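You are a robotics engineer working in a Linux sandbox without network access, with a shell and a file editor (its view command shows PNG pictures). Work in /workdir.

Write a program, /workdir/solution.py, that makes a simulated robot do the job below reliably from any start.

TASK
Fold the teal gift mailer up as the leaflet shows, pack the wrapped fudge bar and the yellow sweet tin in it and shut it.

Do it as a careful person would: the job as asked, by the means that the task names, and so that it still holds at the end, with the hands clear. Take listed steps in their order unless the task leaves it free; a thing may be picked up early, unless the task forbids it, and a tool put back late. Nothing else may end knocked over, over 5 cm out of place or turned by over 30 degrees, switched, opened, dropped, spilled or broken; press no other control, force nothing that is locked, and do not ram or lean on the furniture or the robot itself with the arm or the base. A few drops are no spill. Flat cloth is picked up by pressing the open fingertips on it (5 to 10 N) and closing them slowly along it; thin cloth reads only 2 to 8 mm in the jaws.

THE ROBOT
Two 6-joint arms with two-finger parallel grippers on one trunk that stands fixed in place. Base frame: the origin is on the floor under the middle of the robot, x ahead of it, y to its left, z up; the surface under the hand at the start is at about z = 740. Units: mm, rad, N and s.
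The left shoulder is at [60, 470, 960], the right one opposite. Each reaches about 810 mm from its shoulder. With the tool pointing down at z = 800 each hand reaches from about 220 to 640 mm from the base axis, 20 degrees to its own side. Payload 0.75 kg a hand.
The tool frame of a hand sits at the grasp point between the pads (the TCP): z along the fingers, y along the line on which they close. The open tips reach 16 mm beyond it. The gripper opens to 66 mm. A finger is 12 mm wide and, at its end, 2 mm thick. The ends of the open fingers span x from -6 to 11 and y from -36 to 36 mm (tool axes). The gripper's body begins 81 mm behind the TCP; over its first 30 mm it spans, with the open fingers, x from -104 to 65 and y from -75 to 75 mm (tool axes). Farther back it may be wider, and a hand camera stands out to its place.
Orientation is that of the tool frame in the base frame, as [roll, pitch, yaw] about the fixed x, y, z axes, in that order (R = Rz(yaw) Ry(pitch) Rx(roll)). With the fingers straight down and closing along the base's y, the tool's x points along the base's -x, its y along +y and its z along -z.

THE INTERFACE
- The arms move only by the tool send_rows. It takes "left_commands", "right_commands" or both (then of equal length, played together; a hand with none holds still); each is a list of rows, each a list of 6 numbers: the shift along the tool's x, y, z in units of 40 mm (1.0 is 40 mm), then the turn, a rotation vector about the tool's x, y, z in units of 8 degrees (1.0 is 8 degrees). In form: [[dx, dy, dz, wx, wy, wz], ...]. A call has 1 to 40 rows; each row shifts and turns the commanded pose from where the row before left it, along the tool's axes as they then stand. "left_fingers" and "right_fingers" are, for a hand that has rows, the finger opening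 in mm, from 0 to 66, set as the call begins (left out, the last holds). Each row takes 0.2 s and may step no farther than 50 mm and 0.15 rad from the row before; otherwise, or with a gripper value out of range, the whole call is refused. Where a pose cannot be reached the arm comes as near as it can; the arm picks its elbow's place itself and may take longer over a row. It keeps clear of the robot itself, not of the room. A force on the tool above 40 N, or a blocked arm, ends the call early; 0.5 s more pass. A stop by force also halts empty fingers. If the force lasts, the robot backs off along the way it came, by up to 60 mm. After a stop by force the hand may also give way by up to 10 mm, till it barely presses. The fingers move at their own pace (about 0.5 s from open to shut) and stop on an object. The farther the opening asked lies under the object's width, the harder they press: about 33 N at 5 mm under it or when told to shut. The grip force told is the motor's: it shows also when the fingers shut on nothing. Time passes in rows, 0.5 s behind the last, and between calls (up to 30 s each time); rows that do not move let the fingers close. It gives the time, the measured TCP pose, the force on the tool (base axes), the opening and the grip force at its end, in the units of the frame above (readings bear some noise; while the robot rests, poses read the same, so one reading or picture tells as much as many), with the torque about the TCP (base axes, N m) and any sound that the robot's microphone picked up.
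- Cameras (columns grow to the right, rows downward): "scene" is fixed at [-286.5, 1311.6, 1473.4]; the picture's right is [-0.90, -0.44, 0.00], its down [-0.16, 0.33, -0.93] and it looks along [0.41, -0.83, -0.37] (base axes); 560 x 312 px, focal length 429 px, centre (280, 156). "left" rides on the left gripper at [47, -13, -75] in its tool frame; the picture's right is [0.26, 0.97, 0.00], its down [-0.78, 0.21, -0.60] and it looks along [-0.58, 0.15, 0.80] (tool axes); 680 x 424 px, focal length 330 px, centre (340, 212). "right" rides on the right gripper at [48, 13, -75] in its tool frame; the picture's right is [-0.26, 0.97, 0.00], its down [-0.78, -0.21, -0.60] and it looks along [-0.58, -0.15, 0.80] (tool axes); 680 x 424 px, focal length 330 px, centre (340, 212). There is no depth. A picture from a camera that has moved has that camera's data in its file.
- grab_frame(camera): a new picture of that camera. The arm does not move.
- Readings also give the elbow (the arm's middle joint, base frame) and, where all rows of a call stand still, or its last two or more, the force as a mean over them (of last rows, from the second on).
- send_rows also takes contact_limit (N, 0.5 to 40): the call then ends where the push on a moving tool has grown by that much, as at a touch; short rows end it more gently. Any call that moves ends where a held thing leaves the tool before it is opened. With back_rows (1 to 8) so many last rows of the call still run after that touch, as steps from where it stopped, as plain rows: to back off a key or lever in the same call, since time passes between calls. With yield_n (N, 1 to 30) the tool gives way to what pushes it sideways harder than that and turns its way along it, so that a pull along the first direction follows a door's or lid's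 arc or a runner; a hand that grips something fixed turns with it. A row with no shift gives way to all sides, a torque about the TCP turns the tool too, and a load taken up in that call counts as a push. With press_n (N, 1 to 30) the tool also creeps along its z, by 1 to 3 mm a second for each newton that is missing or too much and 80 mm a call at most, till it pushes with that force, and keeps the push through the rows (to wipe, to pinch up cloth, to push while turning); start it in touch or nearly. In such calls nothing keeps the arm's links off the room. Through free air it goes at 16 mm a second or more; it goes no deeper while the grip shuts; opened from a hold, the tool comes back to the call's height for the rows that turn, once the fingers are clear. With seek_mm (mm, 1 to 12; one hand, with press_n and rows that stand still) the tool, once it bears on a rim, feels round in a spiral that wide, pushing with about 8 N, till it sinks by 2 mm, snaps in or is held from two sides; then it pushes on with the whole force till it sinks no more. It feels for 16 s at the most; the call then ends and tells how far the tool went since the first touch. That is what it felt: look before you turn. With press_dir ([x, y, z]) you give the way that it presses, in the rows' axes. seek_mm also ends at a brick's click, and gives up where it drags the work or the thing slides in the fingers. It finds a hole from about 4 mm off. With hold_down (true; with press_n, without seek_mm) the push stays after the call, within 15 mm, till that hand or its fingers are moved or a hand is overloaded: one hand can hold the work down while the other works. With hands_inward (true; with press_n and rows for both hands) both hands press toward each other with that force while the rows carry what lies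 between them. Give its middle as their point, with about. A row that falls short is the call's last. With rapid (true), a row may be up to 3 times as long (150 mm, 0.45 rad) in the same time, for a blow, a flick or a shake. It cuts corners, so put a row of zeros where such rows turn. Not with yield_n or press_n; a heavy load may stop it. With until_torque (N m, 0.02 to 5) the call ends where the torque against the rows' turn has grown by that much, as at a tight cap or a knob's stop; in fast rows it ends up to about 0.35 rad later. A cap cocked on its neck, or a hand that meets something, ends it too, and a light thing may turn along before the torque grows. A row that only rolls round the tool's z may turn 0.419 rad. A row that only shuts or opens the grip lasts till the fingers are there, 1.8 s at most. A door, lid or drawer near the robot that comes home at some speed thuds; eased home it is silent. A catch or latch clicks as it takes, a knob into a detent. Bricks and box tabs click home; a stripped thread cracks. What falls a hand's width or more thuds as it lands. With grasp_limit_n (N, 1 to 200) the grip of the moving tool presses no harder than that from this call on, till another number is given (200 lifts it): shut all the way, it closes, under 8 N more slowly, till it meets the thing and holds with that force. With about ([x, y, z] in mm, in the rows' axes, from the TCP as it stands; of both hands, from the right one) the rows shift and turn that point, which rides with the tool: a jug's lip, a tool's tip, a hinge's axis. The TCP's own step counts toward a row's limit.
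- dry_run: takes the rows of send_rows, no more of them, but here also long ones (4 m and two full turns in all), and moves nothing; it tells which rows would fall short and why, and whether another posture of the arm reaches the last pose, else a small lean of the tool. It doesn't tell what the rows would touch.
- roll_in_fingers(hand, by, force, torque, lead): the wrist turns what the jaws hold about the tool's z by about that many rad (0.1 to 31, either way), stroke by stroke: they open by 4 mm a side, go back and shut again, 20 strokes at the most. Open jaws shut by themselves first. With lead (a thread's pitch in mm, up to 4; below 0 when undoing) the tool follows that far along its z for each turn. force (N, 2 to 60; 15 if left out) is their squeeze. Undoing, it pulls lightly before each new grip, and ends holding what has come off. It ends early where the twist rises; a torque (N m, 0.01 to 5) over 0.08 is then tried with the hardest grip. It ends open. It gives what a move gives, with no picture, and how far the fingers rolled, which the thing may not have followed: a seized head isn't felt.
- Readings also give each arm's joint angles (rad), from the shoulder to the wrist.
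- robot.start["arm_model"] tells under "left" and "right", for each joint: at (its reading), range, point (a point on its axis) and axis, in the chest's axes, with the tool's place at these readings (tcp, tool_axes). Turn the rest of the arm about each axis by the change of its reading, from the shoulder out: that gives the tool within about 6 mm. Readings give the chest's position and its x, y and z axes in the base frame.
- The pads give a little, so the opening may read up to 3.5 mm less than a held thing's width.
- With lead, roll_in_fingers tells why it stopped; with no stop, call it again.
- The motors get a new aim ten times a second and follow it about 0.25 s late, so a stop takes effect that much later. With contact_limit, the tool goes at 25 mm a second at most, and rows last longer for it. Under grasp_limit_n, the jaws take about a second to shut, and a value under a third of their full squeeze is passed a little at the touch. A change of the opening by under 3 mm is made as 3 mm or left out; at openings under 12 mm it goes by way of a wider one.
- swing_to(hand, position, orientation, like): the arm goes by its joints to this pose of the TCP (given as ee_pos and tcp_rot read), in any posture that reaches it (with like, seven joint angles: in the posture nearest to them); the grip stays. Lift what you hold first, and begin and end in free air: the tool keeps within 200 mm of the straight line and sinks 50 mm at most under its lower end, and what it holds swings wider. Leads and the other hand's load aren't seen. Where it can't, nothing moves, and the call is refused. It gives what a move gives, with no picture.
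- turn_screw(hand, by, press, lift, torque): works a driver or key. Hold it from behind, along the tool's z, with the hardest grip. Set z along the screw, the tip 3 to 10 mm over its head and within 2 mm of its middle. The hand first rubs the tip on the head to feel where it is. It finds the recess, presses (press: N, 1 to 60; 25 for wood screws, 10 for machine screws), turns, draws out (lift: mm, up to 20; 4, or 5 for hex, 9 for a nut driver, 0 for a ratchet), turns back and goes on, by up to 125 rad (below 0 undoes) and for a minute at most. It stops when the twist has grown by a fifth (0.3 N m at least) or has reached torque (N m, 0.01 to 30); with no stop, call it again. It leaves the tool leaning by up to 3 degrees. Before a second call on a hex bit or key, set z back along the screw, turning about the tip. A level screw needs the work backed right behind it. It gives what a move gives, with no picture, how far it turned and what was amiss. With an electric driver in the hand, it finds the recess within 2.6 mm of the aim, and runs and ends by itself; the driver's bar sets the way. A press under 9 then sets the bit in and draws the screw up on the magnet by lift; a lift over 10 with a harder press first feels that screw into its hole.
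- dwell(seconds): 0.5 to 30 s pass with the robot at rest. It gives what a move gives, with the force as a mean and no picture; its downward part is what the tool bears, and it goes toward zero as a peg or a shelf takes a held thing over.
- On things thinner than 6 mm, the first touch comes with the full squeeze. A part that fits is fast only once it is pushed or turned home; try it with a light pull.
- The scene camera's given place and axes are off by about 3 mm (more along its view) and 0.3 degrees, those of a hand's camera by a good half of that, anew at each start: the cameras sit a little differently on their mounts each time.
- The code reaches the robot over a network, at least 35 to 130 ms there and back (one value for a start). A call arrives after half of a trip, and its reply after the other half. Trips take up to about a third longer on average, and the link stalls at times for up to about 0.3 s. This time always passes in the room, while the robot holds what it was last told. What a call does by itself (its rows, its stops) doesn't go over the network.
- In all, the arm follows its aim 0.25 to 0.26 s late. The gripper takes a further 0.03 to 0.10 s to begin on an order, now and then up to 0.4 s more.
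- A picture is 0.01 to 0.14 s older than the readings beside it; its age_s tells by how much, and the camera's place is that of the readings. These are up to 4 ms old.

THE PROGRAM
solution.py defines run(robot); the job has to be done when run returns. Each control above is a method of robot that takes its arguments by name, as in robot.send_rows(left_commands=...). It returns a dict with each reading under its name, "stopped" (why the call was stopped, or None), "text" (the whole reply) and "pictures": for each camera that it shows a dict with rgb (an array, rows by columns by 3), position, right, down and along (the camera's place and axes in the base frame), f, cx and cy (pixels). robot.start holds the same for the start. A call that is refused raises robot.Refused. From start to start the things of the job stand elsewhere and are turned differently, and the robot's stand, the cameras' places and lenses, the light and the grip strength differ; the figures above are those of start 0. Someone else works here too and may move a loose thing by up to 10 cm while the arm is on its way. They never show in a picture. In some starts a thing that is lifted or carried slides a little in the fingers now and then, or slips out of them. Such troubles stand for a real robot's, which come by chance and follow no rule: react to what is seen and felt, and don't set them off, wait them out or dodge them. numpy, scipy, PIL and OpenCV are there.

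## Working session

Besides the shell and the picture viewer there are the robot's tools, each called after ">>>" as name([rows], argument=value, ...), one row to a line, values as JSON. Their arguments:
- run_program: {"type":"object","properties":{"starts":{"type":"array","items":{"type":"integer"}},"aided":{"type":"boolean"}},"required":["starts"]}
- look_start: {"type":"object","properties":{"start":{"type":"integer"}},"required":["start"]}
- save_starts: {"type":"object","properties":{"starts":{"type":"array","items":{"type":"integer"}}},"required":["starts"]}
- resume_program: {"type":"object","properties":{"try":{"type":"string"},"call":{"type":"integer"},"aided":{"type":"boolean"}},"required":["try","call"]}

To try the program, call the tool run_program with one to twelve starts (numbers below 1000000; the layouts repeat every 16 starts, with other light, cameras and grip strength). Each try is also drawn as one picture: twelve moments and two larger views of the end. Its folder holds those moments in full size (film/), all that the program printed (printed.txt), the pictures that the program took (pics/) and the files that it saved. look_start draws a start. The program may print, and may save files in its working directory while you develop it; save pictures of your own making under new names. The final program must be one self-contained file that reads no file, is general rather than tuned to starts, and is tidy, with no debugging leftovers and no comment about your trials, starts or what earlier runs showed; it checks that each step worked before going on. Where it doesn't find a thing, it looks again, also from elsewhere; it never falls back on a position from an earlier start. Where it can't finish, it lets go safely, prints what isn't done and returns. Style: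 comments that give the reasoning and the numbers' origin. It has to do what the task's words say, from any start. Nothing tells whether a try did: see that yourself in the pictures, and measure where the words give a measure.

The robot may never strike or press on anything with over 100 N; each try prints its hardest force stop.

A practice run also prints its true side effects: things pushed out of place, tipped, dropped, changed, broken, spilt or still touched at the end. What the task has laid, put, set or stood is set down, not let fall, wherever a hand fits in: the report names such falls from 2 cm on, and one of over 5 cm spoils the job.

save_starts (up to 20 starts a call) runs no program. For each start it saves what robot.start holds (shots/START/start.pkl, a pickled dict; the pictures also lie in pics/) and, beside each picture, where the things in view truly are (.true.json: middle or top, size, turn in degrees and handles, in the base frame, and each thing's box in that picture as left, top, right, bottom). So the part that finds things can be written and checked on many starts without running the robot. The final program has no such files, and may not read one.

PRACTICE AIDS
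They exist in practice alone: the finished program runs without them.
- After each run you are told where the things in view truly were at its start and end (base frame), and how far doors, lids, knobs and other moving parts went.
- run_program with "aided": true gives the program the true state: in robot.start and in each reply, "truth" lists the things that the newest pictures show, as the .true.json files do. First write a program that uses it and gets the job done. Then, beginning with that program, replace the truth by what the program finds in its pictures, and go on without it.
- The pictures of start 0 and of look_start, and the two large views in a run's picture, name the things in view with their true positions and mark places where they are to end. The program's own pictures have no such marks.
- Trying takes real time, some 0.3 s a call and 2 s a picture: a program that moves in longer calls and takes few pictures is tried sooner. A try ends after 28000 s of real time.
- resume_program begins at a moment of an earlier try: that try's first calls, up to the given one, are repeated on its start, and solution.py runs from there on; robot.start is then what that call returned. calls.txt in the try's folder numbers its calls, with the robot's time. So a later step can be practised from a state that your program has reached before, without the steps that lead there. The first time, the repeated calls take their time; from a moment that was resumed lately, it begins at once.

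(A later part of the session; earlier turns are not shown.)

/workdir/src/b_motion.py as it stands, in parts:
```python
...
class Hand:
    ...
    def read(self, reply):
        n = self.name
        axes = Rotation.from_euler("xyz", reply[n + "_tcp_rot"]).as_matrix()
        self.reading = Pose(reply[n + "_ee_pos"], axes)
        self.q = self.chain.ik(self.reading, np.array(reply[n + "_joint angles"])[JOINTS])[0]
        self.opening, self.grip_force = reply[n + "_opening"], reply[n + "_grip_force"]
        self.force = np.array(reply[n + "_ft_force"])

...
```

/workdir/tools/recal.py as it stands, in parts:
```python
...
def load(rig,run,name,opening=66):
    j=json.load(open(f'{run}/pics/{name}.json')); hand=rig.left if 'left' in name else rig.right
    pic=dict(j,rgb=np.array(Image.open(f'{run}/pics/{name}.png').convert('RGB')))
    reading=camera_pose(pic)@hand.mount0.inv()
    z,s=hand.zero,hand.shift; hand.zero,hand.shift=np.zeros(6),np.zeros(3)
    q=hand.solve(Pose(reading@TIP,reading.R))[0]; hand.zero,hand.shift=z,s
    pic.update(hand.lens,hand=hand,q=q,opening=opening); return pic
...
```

View /tmp/a.png

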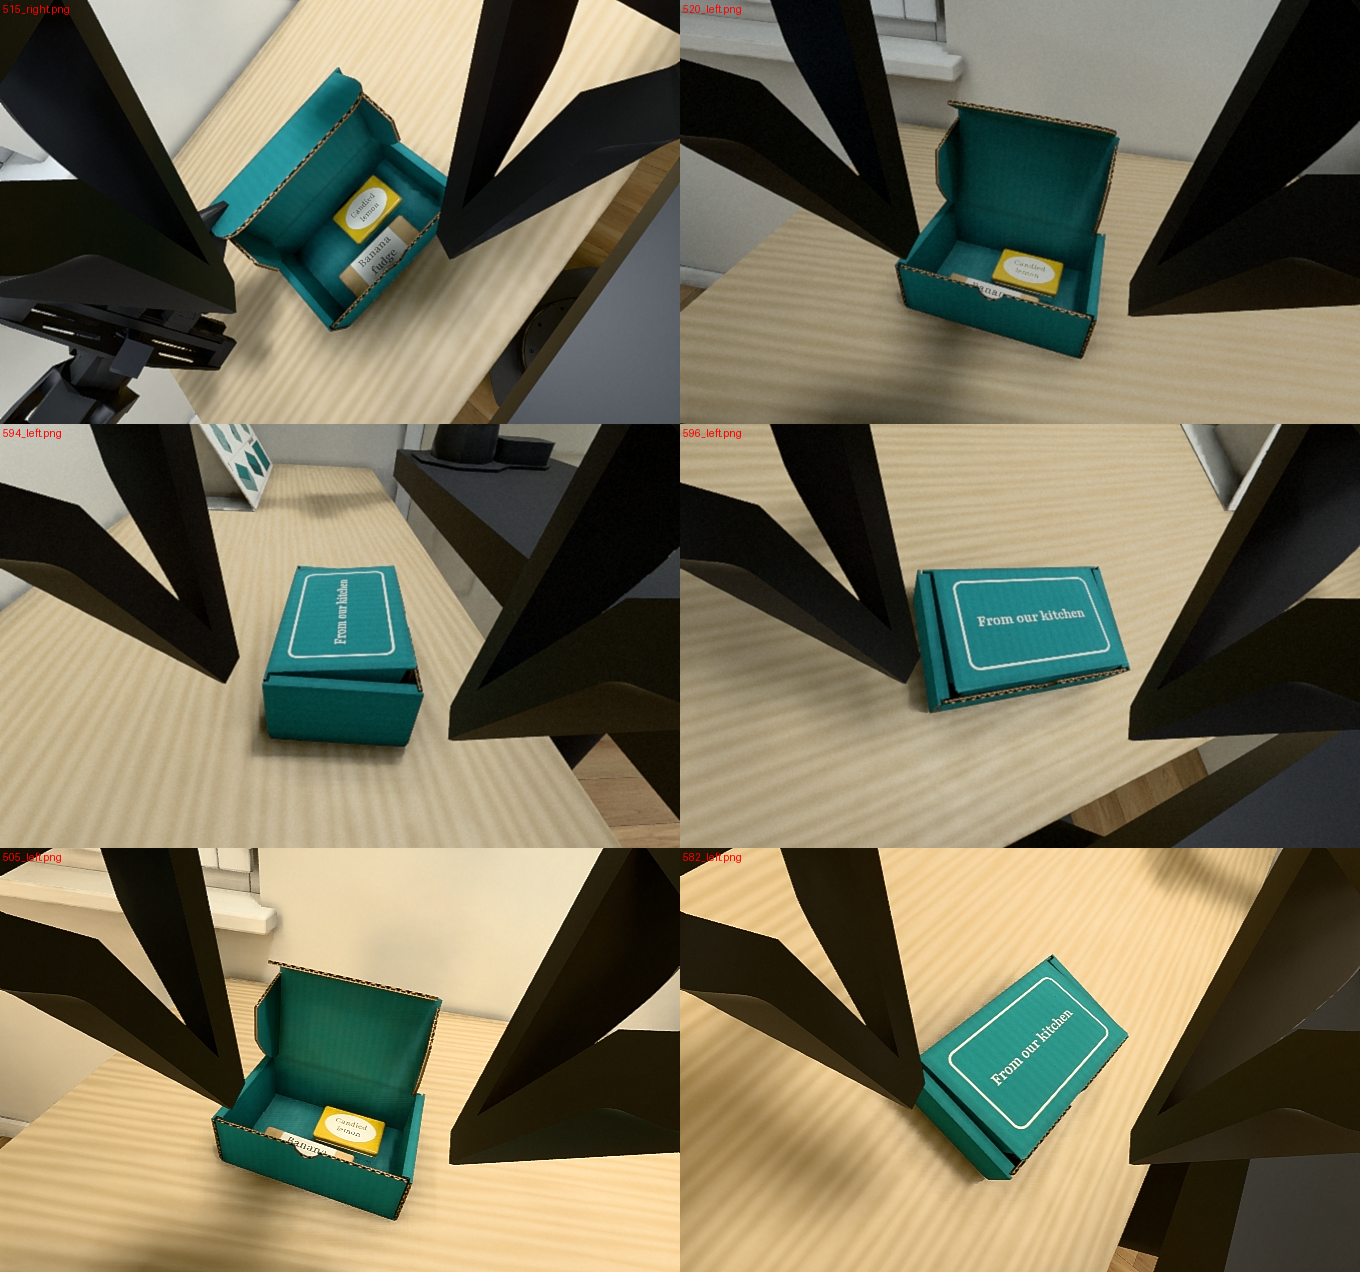

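```bash
cd /workdir; cat > /tmp/tt.py <<'E'
import pickle,sys,numpy as np,re,glob
for r in sorted(glob.glob('runs/0[5-9]*')):
    try: log,_=pickle.load(open(f'{r}/log.pkl','rb')); txt=open(f'{r}/log.txt',errors='ignore').read()
    except Exception: continue
    m6=re.search(r'mark 6 (\d+)',txt); mw=re.search(r'mark folding the wings (\d+)',txt)
    if not m6 or not mw: continue
    tag={int(l.split()[0]):l for l in txt.splitlines() if l[:1].isdigit()}
    xs=[]
    for n,name,d in log:
        T=d.get('truth') or []
        m=[t for t in T if t['name']=='teal gift mailer']
        if not m or n<int(m6[1])-3 or n>int(mw[1]): continue
        m=m[0]; a=np.radians(m['yaw']+90); R=np.array([[np.cos(a),-np.sin(a)],[np.sin(a),np.cos(a)]])
        for t in T:
            if 'fudge' in t['name']: xs.append((n,(R.T@(np.array(t['centre'][:2])-m['centre'][:2]))[0],m['tilt'] or 0,m['centre'][0]))
    if len(xs)<3: continue
    X=np.array(xs,float); d=np.diff(X[:,1]); k=d.argmin()
    print(r[5:],'%.0f -> %.0f'%(X[0,1],X[-1,1]),'tilt',X[:,2].max(),'boxx %.0f'%(X[:,3].min()-X[0,3]),'worst %.1f'%d[k],tag.get(int(X[k+1,0]),'')[:24],'dx %.0f'%(X[k+1,3]-X[k,3]))
E
python3 /tmp/tt.py
```

```text
060_start13 340 -> -22 tilt 6.0 boxx -33 worst -453.3 178 carried r[-53 -39  3 dx 1
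060_start15 335 -> -21 tilt 7.0 boxx -30 worst -446.2 201 carried r[-53 -39  3 dx -5
060_start3 348 -> -23 tilt 6.0 boxx -32 worst -452.6 190 carried r[-54 -40  3 dx -3
060_start5 348 -> -20 tilt 9.0 boxx -33 worst -465.1 187 carried r[-54 -41  3 dx -2
061_start1 -20 -> -26 tilt 3.0 boxx -6 worst -1.3 484 95 l[ 47  80 119] e[ dx 2
061_start10 -20 -> -27 tilt 3.0 boxx -3 worst -1.7 474 pinched 5.0 l[ 48  5 dx 6
061_start14 -18 -> -20 tilt 2.0 boxx -4 worst -1.2 460 pinched 4.9 l[ 49  5 dx 5
061_start2 -20 -> -23 tilt 2.0 boxx -6 worst -1.3 448 pinched 4.8 l[ 47  5 dx 6
061_start8 -20 -> -25 tilt 1.0 boxx -5 worst -1.8 449 125 r[ 53 -58 116] e dx 2
062_start0 -18 -> -23 tilt 2.0 boxx -1 worst -1.5 478 pinched 4.3 l[ 48  5 dx 6
062_start11 -19 -> -23 tilt 2.0 boxx -4 worst -1.1 446 upright r[ 48 -51 12 dx 1
062_start19 -19 -> -21 tilt 3.0 boxx -2 worst -1.6 473 30 l[ 64 114 122] e[ dx -4
062_start26 -19 -> -24 tilt 2.0 boxx -4 worst -1.2 468 pinched 5.0 r[ 50 -5 dx 5
062_start29 -20 -> -23 tilt 3.0 boxx -6 worst -1.4 443 125 l[ 48  56 121] e dx 4
062_start4 -18 -> -20 tilt 2.0 boxx -4 worst -1.2 499 125 l[ 49  60 120] e dx 3
062_start6 -18 -> -21 tilt 1.0 boxx -6 worst -1.4 509 30 l[ 66 116 123] e[ dx -5
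062_start7 -19 -> -24 tilt 2.0 boxx -1 worst -1.1 455 lid held 1.8 r[ 78 - dx 2
062_start8 -18 -> -24 tilt 3.0 boxx -7 worst -1.3 453 pinched 5.3 l[ 50  5 dx 6
062_start9 -19 -> -24 tilt 2.0 boxx -4 worst -1.5 475 pinched 5.1 r[ 48 -5 dx 4
063_start12 -19 -> -21 tilt 3.0 boxx 0 worst -1.3 428 fold_wing:12 r[ 55 - dx 1
063_start17 -20 -> -25 tilt 2.0 boxx -1 worst -4.7 479 fold_wing:12 r[ 49 - dx 3
063_start18 -19 -> -23 tilt 2.0 boxx -1 worst -2.9 435 fold_wing:12 r[ 51 - dx 2
063_start21 -21 -> -22 tilt 1.0 boxx 0 worst -2.1 419 fold_wing:12 l[ 50   dx 2
063_start23 -19 -> -22 tilt 2.0 boxx -1 worst -1.8 447 fold_wing:12 r[ 49 - dx 2
063_start30 -20 -> -23 tilt 2.0 boxx -1 worst -1.1 398 take_lid:6 o1.8 r[ 5 dx 2
063_start31 -19 -> -20 tilt 2.0 boxx -3 worst -2.0 426 fold_wing:12 r[ 47 - dx 2
063_start35 -20 -> -24 tilt 2.0 boxx -1 worst -2.6 434 fold_wing:12 r[ 51 - dx 5
063_start42 -19 -> -23 tilt 2.0 boxx -2 worst -3.6 478 fold_wing:12 r[ 49 - dx 3
063_start45 -20 -> -24 tilt 2.0 boxx -1 worst -1.0 446 fold_wing:13 o4.9 r[ dx 0
065_start101 -20 -> -22 tilt 1.0 boxx -3 worst -2.7 418 fold_wing:12 r[ 49 - dx 3
065_start102 -19 -> -22 tilt 2.0 boxx -2 worst -2.6 548 fold_wing:12 r[ 52 - dx 2
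065_start105 -19 -> -22 tilt 1.0 boxx 0 worst -1.0 480 fold_wing:13 o5.2 r[ dx 1
065_start106 -20 -> -23 tilt 3.0 boxx -2 worst -2.0 466 fold_wing:12 r[ 50 - dx 2
071_start102 -20 -> -21 tilt 2.0 boxx -6 worst -1.3 586 pinch_tuck.pinch:3 o dx 1
084_start196 -20 -> -23 tilt 3.0 boxx -11 worst -1.1 465 fold_wing:9 r[ 51 -9 dx -1
084_start197 -18 -> -22 tilt 1.0 boxx -6 worst -1.2 417 fold_wing:9 l[ 51  5 dx 4
084_start198 -17 -> -19 tilt 3.0 boxx -19 worst -1.5 466 fold_wing:9 l[ 49  5 dx 3
084_start199 -19 -> -21 tilt 4.0 boxx -19 worst -1.3 413 fold_tuck:5 o1.8 l[  dx 3
084_start200 -19 -> -25 tilt 2.0 boxx -9 worst -2.0 480 fold_wing:10 o5.6 r[ dx 8
084_start201 -18 -> -24 tilt 3.0 boxx -11 worst -1.2 419 take_lid.pinch:6 o2. dx 1
084_start202 -20 -> -25 tilt 3.0 boxx -18 worst -1.8 453 fold_wing:9 l[ 73 11 dx -3
084_start204 -18 -> -24 tilt 3.0 boxx -11 worst -2.0 435 fold_wing:10 o6.1 l[ dx 5
084_start205 -19 -> -26 tilt 3.0 boxx -11 worst -5.2 449 fold_wing:10 o4.8 r[ dx 12
084_start206 -20 -> -25 tilt 2.0 boxx -11 worst -3.1 450 fold_wing:10 o6.1 r[ dx 11
084_start207 -18 -> -24 tilt 2.0 boxx -15 worst -3.1 446 fold_wing:10 o5.0 r[ dx 12
087_start208 -19 -> -25 tilt 3.0 boxx -23 worst -1.9 456 fold_wing:10 o5.3 l[ dx 2
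087_start209 -19 -> -26 tilt 3.0 boxx -14 worst -4.4 492 fold_wing:10 o6.2 r[ dx 16
087_start211 -19 -> -31 tilt 6.0 boxx -23 worst -8.1 458 fold_wing:10 o6.2 r[ dx 13
087_start212 -18 -> -23 tilt 4.0 boxx -15 worst -1.9 438 fold_wing:9 l[ 74 11 dx -3
087_start213 -19 -> -20 tilt 2.0 boxx -11 worst -1.1 430 fold_wing:9 l[ 51  5 dx 4
087_start214 -18 -> -23 tilt 3.0 boxx -5 worst -2.1 455 pinch_tuck.place:2 o dx 12
087_start215 -20 -> -24 tilt 3.0 boxx -25 worst -1.2 443 pinch_tuck.pinch:3 o dx 1
087_start216 -20 -> -26 tilt 2.0 boxx -15 worst -3.0 448 fold_wing:10 o5.4 r[ dx 11
087_start217 -18 -> -25 tilt 3.0 boxx -23 worst -4.0 451 fold_wing:10 o6.2 r[ dx 17
087_start218 -19 -> -30 tilt 3.0 boxx -23 worst -6.0 442 fold_wing:10 o5.8 r[ dx 19
087_start219 -19 -> -20 tilt 3.0 boxx -11 worst -1.3 643 fold_wing:9 l[ 46  5 dx 3
```

```bash
cd /workdir; grep -an "" runs/087_start210/log.txt | sed -n '1,60p' | cut -c1-180; echo; grep -an "" runs/087_start214/log.txt | sed -n '/== folding the wings/,$p' | cut -c1-180 | head -110
```

```text
1:calibration 14 5.6
2:gauge [-6.4 -0.3  0. ] 0.4
3:mark 1 33
4:36 spot fudge bar [304. 168.] -28 [ 0.4 -1.6] 0
5:38 spot tin [545. 110.] 20 [-0.4 -1.1] 0
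6:40 spot fudge bar [304. 168.] -29 [ 0.3 -1.4] 0
7:42 spot tin [546. 111.] 21 [-0.1 -0.7] 2
8:42 spot fudge bar [305. 168.] -29 [ 1.3 -1.7] -1
9:43 pick.place:13 l[163 299   3] e[-1  3 -2] |  | 305,-172,28
10:44 pick.place:13 l[164 297   4] e[ 0  1 -1] |  | 305,-172,28
11:45 pick.place:13 l[164 297   4] e[ 1  0 -1] |  | 305,-172,28
12:46 pick:14 o35.7 l[164 295   7] e[ 1 -2  2] |  | 305,-172,28
13:   STOP 47 stopped in row 8 (left hand): the held thing left the tool; the commanded pose is now the measured one
14:48 put_aside:6 l[231 442  28] e[-2  1 -1] |  | 305,-172,28
15:TROUBLE the fudge bar is not in the fingers
16:49 back_off:2 l[229 446  27] e[-2  4 -1] |  | 305,-172,28
17:50 back_off:6 o14.4 l[228 446  26] e[-3  4 -2] |  | 305,-172,28
18:51 back_off:10 o14.4 l[232 443 115] e[ 0  1 -3] |  | 305,-172,28
19:52 back_off:2 r[ -95 -183  286] e[ 2  1 -2] |  | 305,-172,28
20:53 back_off:6 r[ -95 -183  286] e[ 2  1 -2] |  | 305,-172,28
21:56 spot none
22:58 spot none
23:60 spot tin [546. 111.] 20 [ 0.2 -1. ] 1
24:62 spot fudge bar [298. 266.] -12 [ 0.2 -2.1] -1
25:64 spot fudge bar [299. 266.] -11 [ 1.2 -1.5] -1
26:65 pick.place:13 l[205 387   4] e[ 0  1 -1] |  | 305,-172,28
27:66 pick.place:13 l[204 388   4] e[ 0  3 -1] |  | 305,-172,28
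28:67 pick.place:13 l[204 384   5] e[ 0 -1  0] |  | 305,-172,28
29:68 pick:14 o35.7 l[205 385   5] e[ 0 -1  0] |  | 305,-172,28
30:69 put_aside:6 o35.7 l[233 438  30] e[ 0 -2  1] |  | 305,-172,28
31:70 put_aside:8 o35.7 l[232 440   5] e[-1  0  0] |  | 305,-172,28
32:71 put_aside:9 l[232 441   5] e[-1  1  0] |  | 305,-172,28
33:72 put_aside:10 l[233 440  55] e[1 0 0] |  | 305,-172,28
34:74 spot fudge bar [296. 327.] 1 [-0.2 -1.4] 0
35:76 spot tin [546. 110.] 20 [ 0.3 -1.2] 1
36:78 spot tin [547. 110.] 20 [ 1.3 -1.2] 0
37:79 pick.place:13 l[350 129   8] e[ 0 -3  2] |  | 305,-172,28
38:80 pick.place:13 l[351 129   8] e[ 1 -2  2] |  | 305,-172,28
39:81 pick.place:13 l[351 131   5] e[ 0  0 -1] |  | 305,-172,28
40:82 pick:14 o45.2 l[350 132   6] e[0 1 0] |  | 305,-172,28
41:83 put_aside:6 o45.2 l[201 381  30] e[1 2 0] |  | 305,-172,28
42:84 put_aside:8 o45.2 l[199 381   6] e[-1  3  0] |  | 305,-172,28
43:85 put_aside:9 l[198 381   5] e[-2  3 -1] |  | 305,-172,28
44:86 put_aside:10 l[197 382  54] e[-3  3 -2] |  | 305,-172,28
45:88 spot tin [295. 260.] 0 [ 0.2 -1. ] 0
46:mark 2 88
47:91 seen 1 0.000 x 300(-0) y -171(-1) yaw 28(+0)
48:93 press.place:2 r[32 -1  9] e[ 2 -1 -1] |  | 305,-172,28
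49:94 press.place:2 r[31 -2  9] e[ 1 -2 -2] |  | 305,-172,28
50:95 press.place:2 r[31 -2  9] e[ 1 -2 -2] |  | 305,-172,28
51:96 press.place:2 r[30  0 11] e[0 0 1] |  | 305,-172,28
52:97 slide.press:10 r[29 -1  5] e[3 1 6] |  | 305,-172,28
53:98 slide:12 r[191  57   5] e[2 1 6] |  | 384,-83,27
54:99 slide.let_go:13 r[191  59  65] e[0 2 0] |  | 384,-83,27
55:101 seen 1 0.000 x 379(+1) y -82(-0) yaw 28(+0)
56:103 press.place:2 r[28  1 11] e[-2  1  0] |  | 384,-83,27
57:104 press.place:2 r[27  0  9] e[-3  0 -2] |  | 384,-83,27
58:105 press.place:2 r[27 -1  9] e[-3 -1 -2] |  | 384,-83,27
59:106 press.place:2 r[30 -2 11] e[ 0 -2  0] |  | 384,-83,27
60:107 slide.press:10 r[32 -1  5] e[7 1 9] |  | 384,-83,27

347:== folding the wings
348:438 fold_wing.place:4 l[106 110 121] e[-1 -3 -3] |  | 374,94,-6 tilt 1
349:439 fold_wing.place:4 l[107 110 121] e[ 0 -2 -3] |  | 374,94,-6 tilt 2
350:440 fold_wing.place:4 l[106 112 121] e[ 0 -1 -2] |  | 374,95,-6 tilt 2
351:441 fold_wing:9 l[ 75 115 125] e[3 1 2] | LID 1 lW 12 | 370,95,-5 tilt 2
352:442 fold_wing:9 l[ 64 112 123] e[7 6 4] | lW 24 | 369,95,-5 tilt 2
353:443 fold_wing:9 l[ 51  99 119] e[7 8 3] | lW 55 | 367,94,-4 tilt 1
354:444 fold_wing:9 l[ 45  85 119] e[6 7 2] | lW 85 | 368,94,-4 tilt 1
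355:445 fold_wing:9 l[ 42  70 118] e[3 6 1] | lW 113 | 368,94,-4 tilt 1
356:446 fold_wing:9 l[ 48  49 120] e[-1  2  0] | lW 139 | 371,95,-6 tilt 2
357:447 fold_wing:10 o6.2 l[ 46  48 120] e[-4 -4  0] | lW 172 | 375,95,-6 tilt 2
358:448 fold_wing:11 l[ 49  52 120] e[-1  1  0] | lW 134 | 375,95,-7 tilt 2
359:449 fold_wing:12 l[ 51 145 121] e[0 0 1] | lW 91 | 375,95,-7 tilt 2
360:451 seen 1 0.000 x 376(+4) y 94(-3) yaw -7(-1) lW 90(-1)
361:453 seen 1 0.002 x 379(+7) y 94(-2) yaw -7(-0) FW 85(-4) LID 4(+4)
362:455 pinch_tuck.place:2 o20.3 l[ 18  66 170] e[ 8 14 -2] | LID -0 | 387,88,-7 tilt 2
363:456 pinch_tuck.place:2 o20.3 l[ 19  64 170] e[ 9 12 -1] |  | 388,87,-7 tilt 2
364:TROUBLE a hand was held up on its way
365:457 drop_lid:4 o20.2 r[ 47 -55 125] e[ 4 -4  5] | LID -4 TF 72 | 379,82,-8
366:458 drop_lid:5 o20.0 r[  42 -143  147] e[ 1 -1  2] | LID -6 | 374,80,-12
367:459 back_off:2 o20.2 l[  7  45 169] e[ 1  0 -2] |  | 374,80,-12
368:460 back_off:6 o34.2 l[  8  45 168] e[ 1  0 -3] |  | 374,80,-12
369:461 back_off:10 o34.2 l[ -9 123 182] e[ 0 -1 -2] |  | 374,80,-12
370:462 back_off:2 o20.0 r[  41 -144  149] e[-1  0  2] |  | 374,80,-12
371:463 back_off:6 o33.9 r[  41 -145  150] e[-1  0  3] |  | 374,80,-12
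372:464 back_off:10 o33.9 r[  41 -221  179] e[0 0 2] |  | 374,80,-12
373:467 seen 1 0.000 x 376(+2) y 81(+0) yaw -12(+0) FW 85(-4) LID -8(-2) lFE 82(-7) lW 92(+1) rW -0(-0)
374:== folding the wings
375:469 seen 1 0.000 x 377(+3) y 80(-1) yaw -12(+0) lFE 82(-7)
376:471 pinch_tuck.place:2 o20.2 l[ 30  51 180] e[ 2 -1  1] |  | 374,80,-12
377:472 pinch_tuck.pinch:3 o1.9 l[ 30  51 178] e[ 2 -1 -1] | TF 73 | 374,80,-12
378:474 seen 1 0.000 x 373(-1) y 82(+1) yaw -12(+0) LID -5(+1) lFE 82(-7)
379:476 fold_wing.place:4 r[ 114 -113  114] e[ 0  0 -1] |  | 374,80,-12
380:477 fold_wing:9 r[  89 -115  118] e[ 8 -3 -1] | rW 15 | 373,80,-12
381:478 fold_wing:9 r[  73 -110  119] e[12 -5 -1] | rW 37 | 372,80,-12
382:479 fold_wing:9 r[ 59 -98 119] e[12 -5 -2] | rW 65 | 371,80,-12
383:480 fold_wing:9 r[ 50 -85 120] e[ 9 -4 -2] | LID -8 TF 75 rW 86 | 369,81,-12
384:481 fold_wing:9 r[ 51 -70 120] e[ 6 -3 -3] | rW 108 | 369,81,-12
385:482 fold_wing:9 r[ 56 -51 120] e[ 2 -1 -2] | rW 133 | 370,81,-12
386:483 fold_wing:10 o6.1 r[ 54 -49 119] e[-4  2 -1] | rW 172 | 371,80,-12
387:484 fold_wing:11 r[ 58 -51 118] e[ 0  1 -1] | LID -7 rW 135 | 371,80,-12
388:485 fold_wing:12 r[  60 -144  119] e[ 2  1 -1] | rW 91 | 371,80,-12
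389:487 seen 1 0.000 x 367(-3) y 80(-0) yaw -12(+0) lFE 82(-7) rW 92(+1)
390:488 drop_lid:4 o19.8 l[ 38  52 177] e[ 1 -2 -2] |  | 371,80,-12
391:489 drop_lid:5 o19.8 l[ 22 148 187] e[4 1 0] |  | 371,80,-12
392:492 seen 1 0.000 x 373(+3) y 77(-4) yaw -13(-0) LID -6(+1) lFE 81(-8) lW 90(-1) rW 91(+0)
393:mark folding the wings 492
394:== shutting the lid
395:494 pin_side.place:11 o17.8 r[  -1 -102   60] e[-1 -2 -2] |  | 371,80,-12
396:495 pin_side.place:11 o17.8 r[   0 -100   61] e[ 0  0 -1] |  | 371,80,-12
397:496 pin_side.place:11 o17.8 r[   1 -100   63] e[1 0 0] |  | 371,80,-12
398:497 pin_side.place:11 o17.8 r[   1 -100   63] e[1 1 1] |  | 371,80,-12
399:498 pin_side:12 o21.3 r[  0 -83  54] e[10 18 38] | rT 92 rI 89 | 371,81,-12
400:TROUBLE the left hand cannot reach [460.  83. 949.]
401:499 back_off:2 l[-167   46  213] e[ 1 -1  1] |  | 371,81,-12
402:500 back_off:6 l[-167   46  213] e[ 1 -1  1] |  | 371,81,-12
403:501 back_off:2 o18.1 r[  1 -87  57] e[1 1 3] | TF 74 | 371,82,-12
404:502 back_off:6 o32.2 r[  3 -87  57] e[2 1 4] |  | 371,82,-12
405:503 back_off:10 o32.2 r[   1 -160   91] e[0 3 0] |  | 371,82,-12
406:506 seen 1 0.000 x 372(+2) y 81(-2) yaw -12(+1) LID -6(+1) TF 73(-1) lFE 82(-8)
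407:== shutting the lid
408:508 pin_side.place:11 o18.1 r[   1 -101   61] e[ 1 -1 -1] |  | 371,82,-12
409:509 pin_side.place:11 o18.1 r[  0 -99  63] e[0 1 0] |  | 371,82,-12
410:510 pin_side:12 o21.4 r[  0 -84  54] e[10 17 38] |  | 372,85,-12
411:TROUBLE the left hand cannot reach [452.  83. 943.]
412:511 shut.place:28 l[ 84  23 207] e[ 2  3 -2] |  | 372,85,-12
413:TROUBLE the left hand cannot reach [460.  91. 947.]
414:511 back_off:2 l[ 84  23 207] e[ 2  3 -2] |  | 372,85,-12
415:512 back_off:2 o17.8 r[  1 -88  57] e[1 1 3] |  | 372,85,-12
416:513 back_off:6 o31.7 r[  1 -87  57] e[1 1 3] |  | 372,85,-12
417:514 back_off:10 o31.7 r[  -1 -161   93] e[-2  2  2] |  | 372,85,-12
418:TROUBLE the left hand cannot reach [476. 108. 964.]
419:TROUBLE the left hand cannot reach [459.  90. 944.]
420:515 back_off:2 l[ 83  22 204] e[ 1  2 -5] |  | 372,85,-12
421:516 back_off:2 o31.7 r[  23 -475  290] e[ 1 -1  0] |  | 372,85,-12
422:517 back_off:6 o45.8 r[  23 -474  290] e[ 1 -1  0] |  | 372,85,-12
423:TROUBLE the left hand cannot reach [444.  87. 961.]
424:TROUBLE the left hand cannot reach [459.  90. 945.]
425:517 back_off:2 l[ 83  22 205] e[ 1  2 -5] |  | 372,85,-12
426:518 back_off:2 o45.8 r[  22 -475  290] e[-1 -1  0] |  | 372,85,-12
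427:519 back_off:6 o59.7 r[  22 -475  290] e[ 0 -1  0] |  | 372,85,-12
428:TROUBLE the left hand cannot reach [384.  30. 972.]
429:TROUBLE the left hand cannot reach [459.  90. 945.]
430:519 back_off:2 l[ 83  22 205] e[ 1  2 -5] |  | 372,85,-12
431:520 back_off:2 o59.7 r[  22 -476  290] e[-1 -1  0] |  | 372,85,-12
432:521 back_off:6 r[  22 -476  290] e[-1 -1  0] |  | 372,85,-12
433:TROUBLE the left hand cannot reach [449.  88. 970.]
434:TROUBLE the left hand cannot reach [459.  90. 945.]
435:521 back_off:2 l[ 83  22 205] e[ 1  2 -5] |  | 372,85,-12
436:522 back_off:2 r[  22 -476  291] e[0 0 0] |  | 372,85,-12
437:523 back_off:6 r[  22 -477  291] e[0 0 1] |  | 372,85,-12
438:TROUBLE the left hand cannot reach [368.  27. 993.]
439:TROUBLE the left hand cannot reach [459.  90. 945.]
440:523 back_off:2 l[ 83  22 205] e[ 1  2 -5] |  | 372,85,-12
441:524 back_off:2 r[  22 -477  291] e[0 0 0] |  | 372,85,-12
442:525 back_off:6 r[  22 -477  291] e[0 0 0] |  | 372,85,-12
443:TROUBLE the left hand cannot reach [443.  69. 957.]
444:TROUBLE the left hand cannot reach [459.  90. 945.]
445:525 back_off:2 l[ 83  22 205] e[ 1  1 -4] |  | 372,85,-12
446:526 back_off:2 r[  22 -477  292] e[0 0 0] |  | 372,85,-12
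447:527 back_off:6 r[  22 -477  292] e[0 0 0] |  | 372,85,-12
448:TROUBLE the mailer could not be made out
449:FAILED the mailer could not be made out [('shut_lid', 2097), ('<lambda>', 2273), ('_until', 2293), ('until', 1915), ('inspect', 1238)]
```

```bash
cd /workdir; grep -an "" runs/087_start210/log.txt | sed -n '/mark opening the lid/,$p' | cut -c1-180 | head -70; python3 - <<'E'
import pickle
log,_=pickle.load(open('runs/087_start210/log.pkl','rb'))
last={}
for n,name,d in log:
    if n<395: continue
    s=''
    for t in d.get('truth') or []:
        if 'fudge' in t['name'] or 'tin' in t['name']:
            v=(t['centre'],t['yaw'],t.get('tilt'))
            if last.get(t['name'])!=v: s+=' %s %s'%(t['name'][-3:],v); last[t['name']]=v
    if s: print(n,name,d.get('left_ee_pos'),d.get('left_opening'),s)
E
```

```text
302:mark opening the lid 388
303:389 drop_front:1 o1.9 r[-54 -32  32] e[14 -2  0] |  | 390,92,-7 tilt 1
304:390 drop_front:2 o30.0 r[-53 -32  32] e[14 -2  0] | BW 89 | 391,92,-6
305:391 drop_front:4 o30.0 r[-65 -68  69] e[  3  -6 -14] | LID -24 | 386,86,-5
306:394 seen 1 0.000 x 380(+1) y 88(-1) yaw -5(+0) lT 87(-6) lI 93(+6) lFE 83(-6)
307:396 spot tin [295. 260.] -1 [ 0.2 -1. ] 0
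308:396 spot fudge bar [296. 328.] 2 [-0.2 -1.1] 0
309:398 spot tin [296. 260.] -1 [ 0.9 -0.4] 0
310:399 pick.place:13 l[-99 166   6] e[-1  1  0] |  | 386,86,-5
311:400 pick.place:13 l[-99 166   5] e[ 0  1 -1] |  | 386,86,-5
312:401 pick:14 o45.2 l[-99 165   5] e[-1  0 -1] |  | 386,86,-5
313:   STOP 402 stopped in row 5 (left hand): the held thing left the tool; the commanded pose is now the measured one
314:403 pack:10 l[ 15 -22  91] e[ 1  2 -3] |  | 386,86,-5
315:TROUBLE the tin is not in the fingers
316:      bar [-104.  233.    9.] 6 0
317:      tin [-94. 180.   9.] -9 0
318:404 back_off:2 l[ 16 -21  88] e[ 1  1 -3] |  | 386,86,-5
319:405 back_off:6 o14.1 l[ 16 -21  88] e[ 1  0 -3] |  | 386,86,-5
320:406 back_off:10 o14.1 l[ -9 -23 174] e[ 3  0 -2] |  | 386,86,-5
321:407 back_off:2 o30.0 r[ -41 -480  292] e[-2 -4  0] |  | 386,86,-5
322:408 back_off:6 o44.1 r[ -41 -481  292] e[-1 -5  0] |  | 386,86,-5
323:411 seen 1 0.001 x 379(-0) y 88(-1) yaw -5(+0) lT 87(-6) lI 93(+6) lFE 83(-7)
324:413 spot tin [302. 274.] -14 [ 0.3 -1. ] 0
325:413 spot fudge bar [296. 327.] 2 [-0.2 -1.5] 0
326:415 spot tin [302. 274.] -14 [ 0.4 -1.1] 0
327:415 spot fudge bar [296. 328.] 1 [ 0.1 -1.2] 0
328:417 spot tin [303. 274.] -14 [ 0.9 -0.8] -1
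329:418 pick.place:13 l[-91 179   7] e[ 0 -1  1] |  | 386,86,-5
330:419 pick.place:13 l[-92 179   5] e[ 0  0 -1] |  | 386,86,-5
331:420 pick:14 o45.6 l[-93 181   5] e[-1  1 -1] |  | 386,86,-5
332:421 pack:10 o45.6 l[ 16 -21  92] e[ 2  3 -1] |  | 386,86,-5
333:422 pack.place:12 o45.6 l[ 25 -21  83] e[2 3 0] |  | 386,86,-5
334:423 pack.place:12 o45.6 l[ 25 -23  83] e[1 1 0] |  | 386,86,-5
335:424 pack.place:12 o45.6 l[ 23 -23  81] e[ 0  1 -2] |  | 386,86,-5
336:425 pack.place:12 o45.6 l[ 22 -23  81] e[-1  1 -2] |  | 386,86,-5
337:426 pack:14 o45.6 l[ 25 -26  18] e[ 1 -2  1] |  | 386,86,-5
338:427 pack:17 o54.3 l[ 24 -26  19] e[ 3 -2  2] |  | 388,86,-6
339:428 pack:18 o54.3 l[  6 -26 118] e[ 0 -2  0] |  | 388,86,-6
340:      bar [-101.  224.   18.] 7 90
341:      tin [ 26. -26.  12.] -88 0
342:430 seen 1 0.001 x 381(-0) y 88(-1) yaw -5(+1) lT 87(-6) lI 93(+6) lFE 83(-7)
343:432 spot tin [404.  58.] 87 [ 0.6 -1.2] 0
344:434 spot none
345:436 spot tin [403.  59.] 87 [-0.2 -0.5] -1
346:438 spot none
347:440 spot none
348:442 spot none
349:444 spot tin [404.  59.] 87 [ 0.9 -0.9] 0
350:446 spot none
351:448 spot none
352:450 spot tin [404.  58.] 87 [ 0.4 -1.1] 0
353:452 spot none
354:454 spot tin [403.  59.] 87 [-0.4 -0.9] 0
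355:456 spot tin [403.  58.] 87 [-0.5 -1.1] -1
356:458 spot none
357:460 spot tin [403.  58.] 87 [-0.4 -1.1] -1
358:462 spot tin [403.  59.] 87 [ 0. -1.] 0
359:464 spot tin [403.  59.] 87 [-0.6 -0.7] 0
360:466 spot tin [403.  58.] 87 [-0.3 -1. ] 0
361:TROUBLE the fudge bar was not found
362:      bar [-104.  223.   18.] 7 90
363:      tin [ 25. -26.  12.] -88 0
364:467 back_off:2 l[-43  35 233] e[ 1 -1  0] |  | 388,86,-6
365:468 back_off:6 l[-43  35 233] e[ 1 -2  0] |  | 388,86,-6
366:469 back_off:2 o44.1 r[ -44 -477  289] e[ 0 -1  0] |  | 388,86,-6
367:470 back_off:6 o57.8 r[ -44 -477  289] e[ 0 -1  0] |  | 388,86,-6
368:473 seen 1 0.000 x 381(+0) y 88(-1) yaw -5(+0) lT 87(-6) lI 93(+6) lFE 84(-6)
369:475 spot none
370:477 spot tin [404.  58.] 87 [ 0.4 -1. ] 0
371:479 spot none
395 send_rows [263.8, 236.8, 980.5] 66.1  bar ([305.0, 327.0, 749.0], 1.0, 0) tin ([303.0, 259.0, 749.0], -1.0, 0)
401 send_rows [304.5, 252.5, 763.0] 45.2  tin ([303.0, 260.0, 749.0], -1.0, 0)
402 send_rows [312.3, 234.4, 841.9] 15.6  tin ([310.0, 273.0, 749.0], -14.0, 0)
418 send_rows [312.6, 265.2, 764.6] 65.7  bar ([304.0, 324.0, 760.0], 3.0, 66) tin ([310.0, 271.0, 749.0], -12.0, 0)
419 send_rows [312.1, 265.3, 762.9] 65.7  bar ([304.0, 324.0, 760.0], 3.0, 65)
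420 send_rows [311.3, 267.1, 762.5] 45.6  bar ([305.0, 320.0, 760.0], 3.0, 77) tin ([311.0, 275.0, 749.0], -13.0, 0)
421 send_rows [387.2, 50.8, 851.8] 45.6  bar ([305.0, 317.0, 758.0], 2.0, 90) tin ([398.0, 64.0, 836.0], -94.0, 20)
422 send_rows [397.0, 49.4, 842.8] 45.6  tin ([408.0, 62.0, 827.0], -94.0, 20)
423 send_rows [396.2, 48.4, 842.6] 45.6  tin ([407.0, 61.0, 827.0], -94.0, 20)
424 send_rows [394.8, 47.5, 840.9] 45.6  tin ([406.0, 60.0, 825.0], -94.0, 20)
425 send_rows [394.1, 47.8, 840.8] 45.6  tin ([405.0, 61.0, 825.0], -94.0, 20)
426 send_rows [395.4, 44.1, 777.8] 45.6  tin ([407.0, 58.0, 762.0], -94.0, 20)
427 send_rows [394.5, 44.1, 778.6] 54.3  tin ([410.0, 57.0, 752.0], -93.0, 0)
```

```bash
cd /workdir; cat src/f_route.py; sed -n '/^def overlook/,$p' src/g_sight.py
```

```text
# ---------------------------------------------------------------- ways through free air

def block(x, y, z, pose=Pose((0, 0, 0), np.eye(3))):
    """An obstacle: its inverse frame and its lower and upper corner."""
    return (pose.inv(), *np.array([x, y, z], float).T)


FAR = 2000
ROOM = [      # measured in the cameras' pictures, with about 20 mm to spare
    block((-FAR, FAR), (-FAR, FAR), (0, TABLE + 20)),                          # the work top with what lies on it
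    block((-FAR, 180), (-FAR, FAR), (0, 850)),                                 # the robot's platform
    block((745, FAR), (-FAR, FAR), (0, FAR)),                                  # the wall
    block((680, FAR), (225, FAR), (0, 885)),                                   # the window sill
    block((0, FAR), (-FAR, -305), (-FAR, 340), Pose((400, 0, TABLE), ry(31))),     # the leaflet's corner
]
FAST = 170                                     # mm/s; 0.136 rad a row where a radian counts as 250 mm
LEVER = vec(450, 500, 400, 150, 220, 100)      # mm that the hand sweeps for a radian of each joint


def balls(hand, q, opening):
    """Centres and radii of balls that cover a hand and its arm, from the task sheet's measures."""
    tool, joints, _ = hand.chain.links(q + hand.zero)
    parts = [(2, sign * (opening / 2 + y), z, r) for sign in (1, -1)
             for y, z, r in ((1, 11, 6), (4, 0, 8), (8, -16, 13), (12, -36, 19), (16, -60, 26))]
    parts += [(-4, y, -96, 29) for y in (-56, -28, 0, 28, 56)]
    parts += [(0, 0, -145, 40), (0, 0, -200, 40), (-81, 0, -110, 36), (-45, 0, -120, 22)]
    parts += [(53, -13 * hand.side, -86, 20)]
    parts = np.array(parts, float)
    arm = np.vstack([np.linspace(joints[4], joints[2], 7)[1:], np.linspace(joints[2], joints[1], 5)[1:-1]])
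    return np.vstack([tool @ parts[:, :3], arm]) + hand.shift, np.r_[parts[:, 3], [35] * len(arm)]


def body(hand):
    """The balls of an arm where it is told to be."""
    return balls(hand, hand.aim, hand.opening)


def obstacles(box):
    """The room and the mailer's panels, as arrays for clearance()."""
    blocks = list(ROOM)
    for name in PANELS if box else ():
        outline = PANELS[name][3]
        blocks.append((box.frame(name).inv(), outline.min(0), outline.max(0)))
    return [np.array(column) for column in zip(*((b.R, b.p, lo, hi) for b, lo, hi in blocks))]


def apart(own, other):
    """The least distance between two arms' balls."""
    return (np.linalg.norm(own[0][:, None] - other[0], axis=2) - own[1][:, None] - other[1]).min()


def clearance(own, blocks, other):
    """The least distance of an arm's balls from the blocks and from the other arm's balls."""
    centres, radii = own
    R, p, lo, hi = blocks
    local = R @ centres.T + p[..., None]
    outside = np.maximum(lo[..., None] - local, local - hi[..., None])
    distance = np.linalg.norm(np.maximum(outside, 0), axis=1) + np.minimum(outside.max(1), 0)
    return min((distance - radii).min(), apart(own, other) - 10)


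def has_room(rig, hand, tip, margin):
    """Whether the open hand reaches a pose with a margin to everything."""
    return hand.reaches(tip) and clearance(
        balls(hand, hand.solve(tip)[0], 66), obstacles(rig.box), body(rig.other(hand))) > margin


def route(rig, hand, tip, opening):
    """Key poses to tip that keep a margin from everything: a random tree search in joint space."""
    goal, err = hand.solve(tip)
    if err > 3:
        raise Failed("the %s hand cannot reach %s" % (hand.name, np.round(tip.p)))
    blocks, other = obstacles(rig.box), body(rig.other(hand))
    ends = np.array([hand.aim, goal])
    margin = 25 if rig.box else 50            # till the mailer is found, the arms are not calibrated either
    room = np.array([clearance(balls(hand, q, opening), blocks, other) for q in ends])

    def length(d):
        return np.linalg.norm(d * LEVER, axis=-1)

    def linked(a, b):
        for u in random.permutation(np.linspace(0, 1, int(length(b - a) / 15) + 2)[1:]):
            q = a + (b - a) * u
            needed = min(margin, *(room - 2 + 0.12 * length(ends - q)))      # near its ends, as tight as they are
            if clearance(balls(hand, q, opening), blocks, other) < needed:
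                return False
        return True

    def nearest(tree, q):
        return tree[int(np.argmin(length(np.array([way[-1] for way in tree]) - q)))]

    random = np.random.default_rng(0)
    trees, found = [[[q]] for q in ends], linked(*ends) and list(ends)
    for i in range(0 if found else 3000):
        q = ends[0] + (ends[1] - ends[0]) * random.uniform(-0.1, 1.1)
        q = np.clip(q + random.normal(size=6) * vec(0.4, 0.35, 0.45, 0.4, 0.4, 0.5), *hand.easy)
        way = nearest(trees[i % 2], q)
        q = way[-1] + (q - way[-1]) * min(1, random.uniform(30, 200) / length(q - way[-1]))
        if linked(way[-1], q):
            trees[i % 2].append(way + [q])
            rest = nearest(trees[1 - i % 2], q)
            if linked(q, rest[-1]):
                found = (way + [q] + rest[::-1])[::1 - 2 * (i % 2)]
                break
    if not found:
        raise Failed("no free way for the %s hand" % hand.name)
    poses = []
    while len(found) > 1:                     # cut the corners that can be cut
        last = next(k for k in range(len(found) - 1, 0, -1) if k == 1 or linked(found[0], found[k]))
        count = int(np.abs(found[last] - found[0]).max() / 0.08) + 2
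        poses += [hand.tip(q) for q in np.linspace(found[0], found[last], count)[1:]]
        found = found[last:]
    return poses[:-1] + [tip]


def travel(rig, poses, fingers=None, rest=1):
    """Through free air to {hand: pose}, one hand after the other; an idle hand that is in the way is parked."""
    fingers = fingers or {}

    def blocked(hand):
        other = rig.other(hand)
        return apart(balls(hand, hand.solve(poses[hand])[0], 66), balls(other, other.aim, 66)) < 40

    order = sorted(poses, key=blocked)
    first = rig.other(order[0])
    if blocked(order[0]) and not first.holds:
        rig.move({first: route(rig, first, parked(first), first.opening)}, FAST, free=True)
    for hand in order:
        opening = {hand: fingers[hand]} if hand in fingers else {}
        if not opening and max(hand.goal().gap(poses[hand])) < 0.1:
            continue
        way = route(rig, hand, poses[hand], max([hand.opening, *opening.values()]))
        rig.move({hand: way}, FAST, opening, free=True, rest=rest)


def park(rig):
    travel(rig, {hand: parked(hand) for hand in rig.hands})


def back_off(rig, hand):
    """After trouble: take the load off, set down what is carried, open a little and draw back."""
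    rig.move({hand: hand.tip()}, 60)
    # only the bar and the tin are over 30 wide; they are lowered till the hand lags by 5 mm, which is a few N
    while hand.grip_force > 1.5 and hand.opening > 30 and hand.error()[2] < 5 and hand.tip().p[2] > TABLE + 8:
        rig.move({hand: hand.goal().moved(-UP * 4)}, 40, rest=1)
    rig.grip({hand: min(hand.opening + 14, 66)}, 2, grasp_limit_n=200)
    hand.holds = None
    for distance in (80, 40):
        if hand.reaches(backed(hand.goal(), distance)) and hand.goal().p[2] < TABLE + 200:
            rig.move({hand: backed(hand.goal(), distance).moved(UP * 10)}, 80)
            break


def withdraw(rig, hands):
    """Back off with each hand, whatever becomes of the other."""
    for hand in hands:
        with suppress(Failed):
            back_off(rig, hand)


def attempt(rig, *actions):
    """Do actions in turn and tell whether they ran to their end; if not, hands that hold nothing are drawn back."""
    try:
        for action in actions:
            action()
    except Failed:
        withdraw(rig, [hand for hand in rig.hands if not hand.holds])
        return False
    return True
```

```bash
cd /workdir; cat m.sh; cat build.py | head -60; sed -n '150,200p' src/dev.py; cat exp/all.py; grep -n "def finger_at" -A12 src/k_work.py; grep -n "def parked" -A8 src/*.py; grep -n "def inspect" -B40 -A45 src/g_sight.py
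```

```text
#!/bin/bash
cd /workdir; ./build.py "$@" && python3 tools/mock.py ${ST:-13} 2>&1 | grep -a -o '!!.*\|.*Err.*\|.*Fail.*\|mock.*\|  File.*' | cut -c1-250 | awk '{k=$0; sub(/call [0-9]+/,"",k); if(k!=p) print; p=k}' | tail -30
#!/usr/bin/env python3
"""build.py exp.py [run mark]: solution.py = library + harness + experiment"""
import sys,glob,pickle,base64
src=''.join(open(f).read() for f in sorted(glob.glob('/workdir/src/[a-z]_*.py')))
if sys.argv[1]=='final':
    open('/workdir/solution.py','w').write(src); compile(src,'s','exec'); sys.exit()
state=''
if len(sys.argv)>2:
    d=glob.glob('/workdir/runs/'+sys.argv[2]+'*')[0]
    st=pickle.load(open(d+'/states.pkl','rb'))[sys.argv[3]]; state=base64.b64encode(pickle.dumps(st)).decode(); print('resume',d.split('/')[-1],st['n'])
open('/workdir/solution.py','w').write(src+open('/workdir/src/dev.py').read()+'STATE=%r\n'%state+open(sys.argv[1]).read())
compile(open('/workdir/solution.py').read(),'s','exec')
    def wrap(f):
        old = owner[name] if isinstance(owner, dict) else getattr(owner, name)
        new = lambda *a, **k: f(old, *a, **k)
        owner.__setitem__(name, new) if isinstance(owner, dict) else setattr(owner, name, new)
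        return f
    return wrap
G = globals()
@hook(Rig, 'move')
def _move(old, rig, paths, *a, **k):
    f = sys._getframe(2); names = []
    while f: names.append((f.f_code.co_name, f.f_lineno - f.f_code.co_firstlineno)); f = f.f_back
    names = [n for n in names if n[0] not in ('<lambda>', '_move', 'grip')]
    try: return old(rig, paths, *a, **k)
    finally:
        if names[0][0] != 'travel' or angles(rig.robot.truth) and any(abs(v - rig.robot.__dict__.get('seen', {}).get(n, 0)) > 3 for n, v in angles(rig.robot.truth).items()):
            who = names[0] if names[0][0] not in ('place', 'press', 'let_go', 'pinch', 'travel') else (names[1][0] + '.' + names[0][0], names[1][1])
            say(rig, '%s:%d' % who + ''.join(' o%.1f' % h.opening for h in paths if 0.5 < h.opening < 65), rig.box.pose if rig.box else flat(0, 0, 0), list(paths))
@hook(Failed, '__init__')
def _failed(old, self, what): note('TROUBLE', what); old(self, what)
@hook(G, 'until')
def _until(old, rig, what, actions, *a, **k):
    if skipped(rig, what): return
    old(rig, what, [lambda: note('==', what)] + actions, *a, **k); mark(rig, what)
@hook(G, 'fit_mailer')
def _fit(old, views, guesses, spread):
    wrong, x, doubt = old(views, guesses, spread); seen(NOW['rig'], views, guesses, spread, x, wrong, np.sqrt(np.diag(doubt))); return wrong, x, doubt
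@hook(G, 'take_view')
def _view(old, rig, hand): NOW['view'] = old(rig, hand); return NOW['view']
@hook(G, 'spot_things')
def _spot(old, rig, hand): found = old(rig, hand); noted(rig, NOW['view'], found); return found
@hook(G, 'calibrate')
def _cal(old, hands, views): out = old(hands, views); note('calibration', len(views), round(out[1], 1)); return out
@hook(G, 'pack')
def _pack(old, rig, *a):
    try: old(rig, *a)
    finally: things(rig, rig.box)
@hook(G, 'to_site')
def _site(old, rig, site, shift, turn):
    if shift != 10 or not skipped(rig, 'bending the tuck flap'): old(rig, site, shift, turn)
def job(rig, first=0, last=99):
    for i, (name, stage) in enumerate(STAGES):
        if first <= i <= last:
            if i: mark(rig, str(i), first=i)
            G[stage.__name__](rig)
            if not i: gauge(rig, rig.box.pose)
    travel(rig, {hand: parked(hand) for hand in rig.hands if not hand.holds})
def experiment(rig, first=0):
    job(rig, first)
    dwell(rig, 10); say(rig, 'end'); print('done', {k: round(v) for k, v in angles(rig.robot.truth).items()})
21:def finger_at(point, R, sign, opening):
22-    """The pose that puts the tip of one finger (sign: its side along the tool's y) at a point."""
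23-    return Pose(np.asarray(point, float) - R[:, 1] * sign * opening / 2, R)
24-
25-
26-def press(rig, poses, force):
27-    """Come straight down on the card at {hand: pose} with shut fingers, and bear on it."""
28-    rig.place({h: p.moved(UP * 8) for h, p in poses.items()}, 100, fingers={h: 0 for h in poses}, within=2)
29-    rig.move({h: [p, h.loaded(p, -UP * force)] for h, p in poses.items()}, 25)
30-
31-
32-def let_go(rig, hands, rise):
33-    """Take the load off first, so that the card isn't dragged."""
src/d_survey.py:8:def parked(hand):
src/d_survey.py-9-    """Out of the other hand's way, high enough for the lid and the leaflet."""
src/d_survey.py-10-    return Pose((300, hand.side * 300 - 80, 1030), DOWN)
src/d_survey.py-11-
src/d_survey.py-12-
src/d_survey.py-13-def viewpoint(hand, target, R, distance):
src/d_survey.py-14-    """The fingertip pose with axes R whose camera looks at target from so far."""
src/d_survey.py-15-    camera = target - R @ hand.mount.R[:, 2] * distance
src/d_survey.py-16-    return Pose(camera + R @ (TIP - hand.mount.p), R)
181-        best = min([best] + rivals, key=lambda found: found[0] + 0.002 * (found is not best))
182-    if best[0] > POOR_FIT:             # someone may have moved it, by up to 10 cm
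183-        shifts = np.mgrid[-120:121:30, -120:121:30, -40:41:20].reshape(3, -1).T
184-        seeds = sorted((guesses[0] + np.pad(d, (0, len(HINGES))) for d in shifts), key=mismatch)
185-        best = min([best] + [polish(descend(x)) for x in seeds[:3]], key=lambda found: found[0])
186-    return best
187-
188-
189-def best_view(rig, hand, doubt, wanted, rival, tried):
190-    """A new pose whose picture would leave the least doubt about the wanted numbers of the state.
191-
192-    Card in front of card shows no outline, so it must also tell the model from a rival state.
193-    """
194-    frames, other, pic = rig.box.frames(), body(rig.other(hand)), dict(hand.lens, hand=hand, opening=66)
195-    corners = on_faces(CORNERS, CORNER_PANEL, frames, rig.box.pose.p)
196-    target, fingers, options = (corners.min(0) + corners.max(0)) / 2, finger_mask(pic), []
197-    for yaw in np.arange(-110, 31, 35) * hand.side:
198-        for pitch, roll in (-15, 0), (10, -25), (10, 25), (10, 0), (35, 0):
199-            pose = viewpoint(hand, target, rz(yaw) @ ry(pitch) @ rx(roll) @ DOWN, 310)      # the blank just fits in
200-            pose.p[0] = max(pose.p[0], 215)                                                # off the robot's chest
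201-            q = hand.solve(pose)[0]
202-            camera = hand.camera(q)
203-            if has_room(rig, hand, pose, 25) and all(np.linalg.norm(camera.p - eye) > 60 for eye in tried):
204-                view = View(pic, camera, fingers, other)
205-                jac = np.hstack(view.outline(frames, camera)[2:]) / 2.5
206-                knowledge = jac.T @ jac + block_diag(np.linalg.inv(doubt), np.diag(CAMERA_SPREAD ** -2))
207-                unsure = np.log(np.diag(np.linalg.inv(knowledge))[wanted] + 0.5).sum()
208-                differs = view.shadow(frames, camera, 4) != view.shadow(rival, camera, 4)
209-                telling = min(16 * (differs & (view.hidden[::4, ::4] == 0)).sum(), 1500)    # pixels; half an ear is plenty
210-                options.append((unsure - telling / 300 + np.abs(q - hand.aim).max() / 4, pose))
211-    if not options:
212-        raise Failed("the %s hand has no view of the mailer" % hand.name)
213-    return min(options, key=lambda option: option[0])[1]
214-
215-
216-def take_view(rig, hand):
217-    other, pic = rig.other(hand), rig.look(hand)
218-    return View(pic, hand.camera(pic["q"]), finger_mask(pic), balls(other, other.q, other.opening)).develop()
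219-
220-
221:def inspect(rig, hand, expected=None, likely=True):
222-    """Look at the mailer after a step that should have brought some panels to the expected angles.
223-
224-    Updates the model and returns its angles. Without likely, the step was cut short.
225-    """
226-    hand = rig.other(hand) if hand.holds else hand
227-    expected, other = expected or {}, rig.other(hand)
228-    before, after = state_of(rig.box), state_of(rig.box.folded(expected))
229-    changed = [3 + HINGES.index(name) for name in expected]
230-    # A step shoves the mailer by some 15 mm; a folded panel creeps by a few degrees, a flat one stays flat.
231-    spread = np.r_[15, 15, 8, np.where(np.abs(after[3:]) < 0.5, 0.3, 3)]
232-    spread[changed] = 15
233-    guesses = [after, (after + before) / 2, before][::1 if likely else -1] if expected else [after]
234-    rig.box, rival = mailer_of(guesses[0]), mailer_of(guesses[-1]).frames()
235-    if not other.holds:
236-        attempt(rig, lambda: travel(rig, {other: parked(other)}))
237-    views, tried, doubt = [], [], np.diag(spread ** 2)
238-    for _ in range(6):
239-        pose = best_view(rig, hand, doubt, [0, 1, 2] + changed, rival, tried)
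240-        tried.append(hand.camera(hand.solve(pose)[0]).p)
241-        if not attempt(rig, lambda: travel(rig, {hand: pose}, {hand: 66}, rest=3)):
242-            continue
243-        views = views[-1:] + [take_view(rig, hand)]        # older ones may be from before it was moved
244-        wrong, x, doubt = fit_mailer(views, guesses, spread)
245-        if wrong > POOR_FIT:
246-            doubt = np.diag(spread ** 2)
247-            continue
248-        rig.box, sure = mailer_of(x), np.sqrt(np.diag(doubt))
249-        if len(views) > 1 or (sure[:3].max() < 2.5 and (sure[changed] < 5).all()):
250-            return rig.box.angles
251-    raise Failed("the mailer could not be made out")
```

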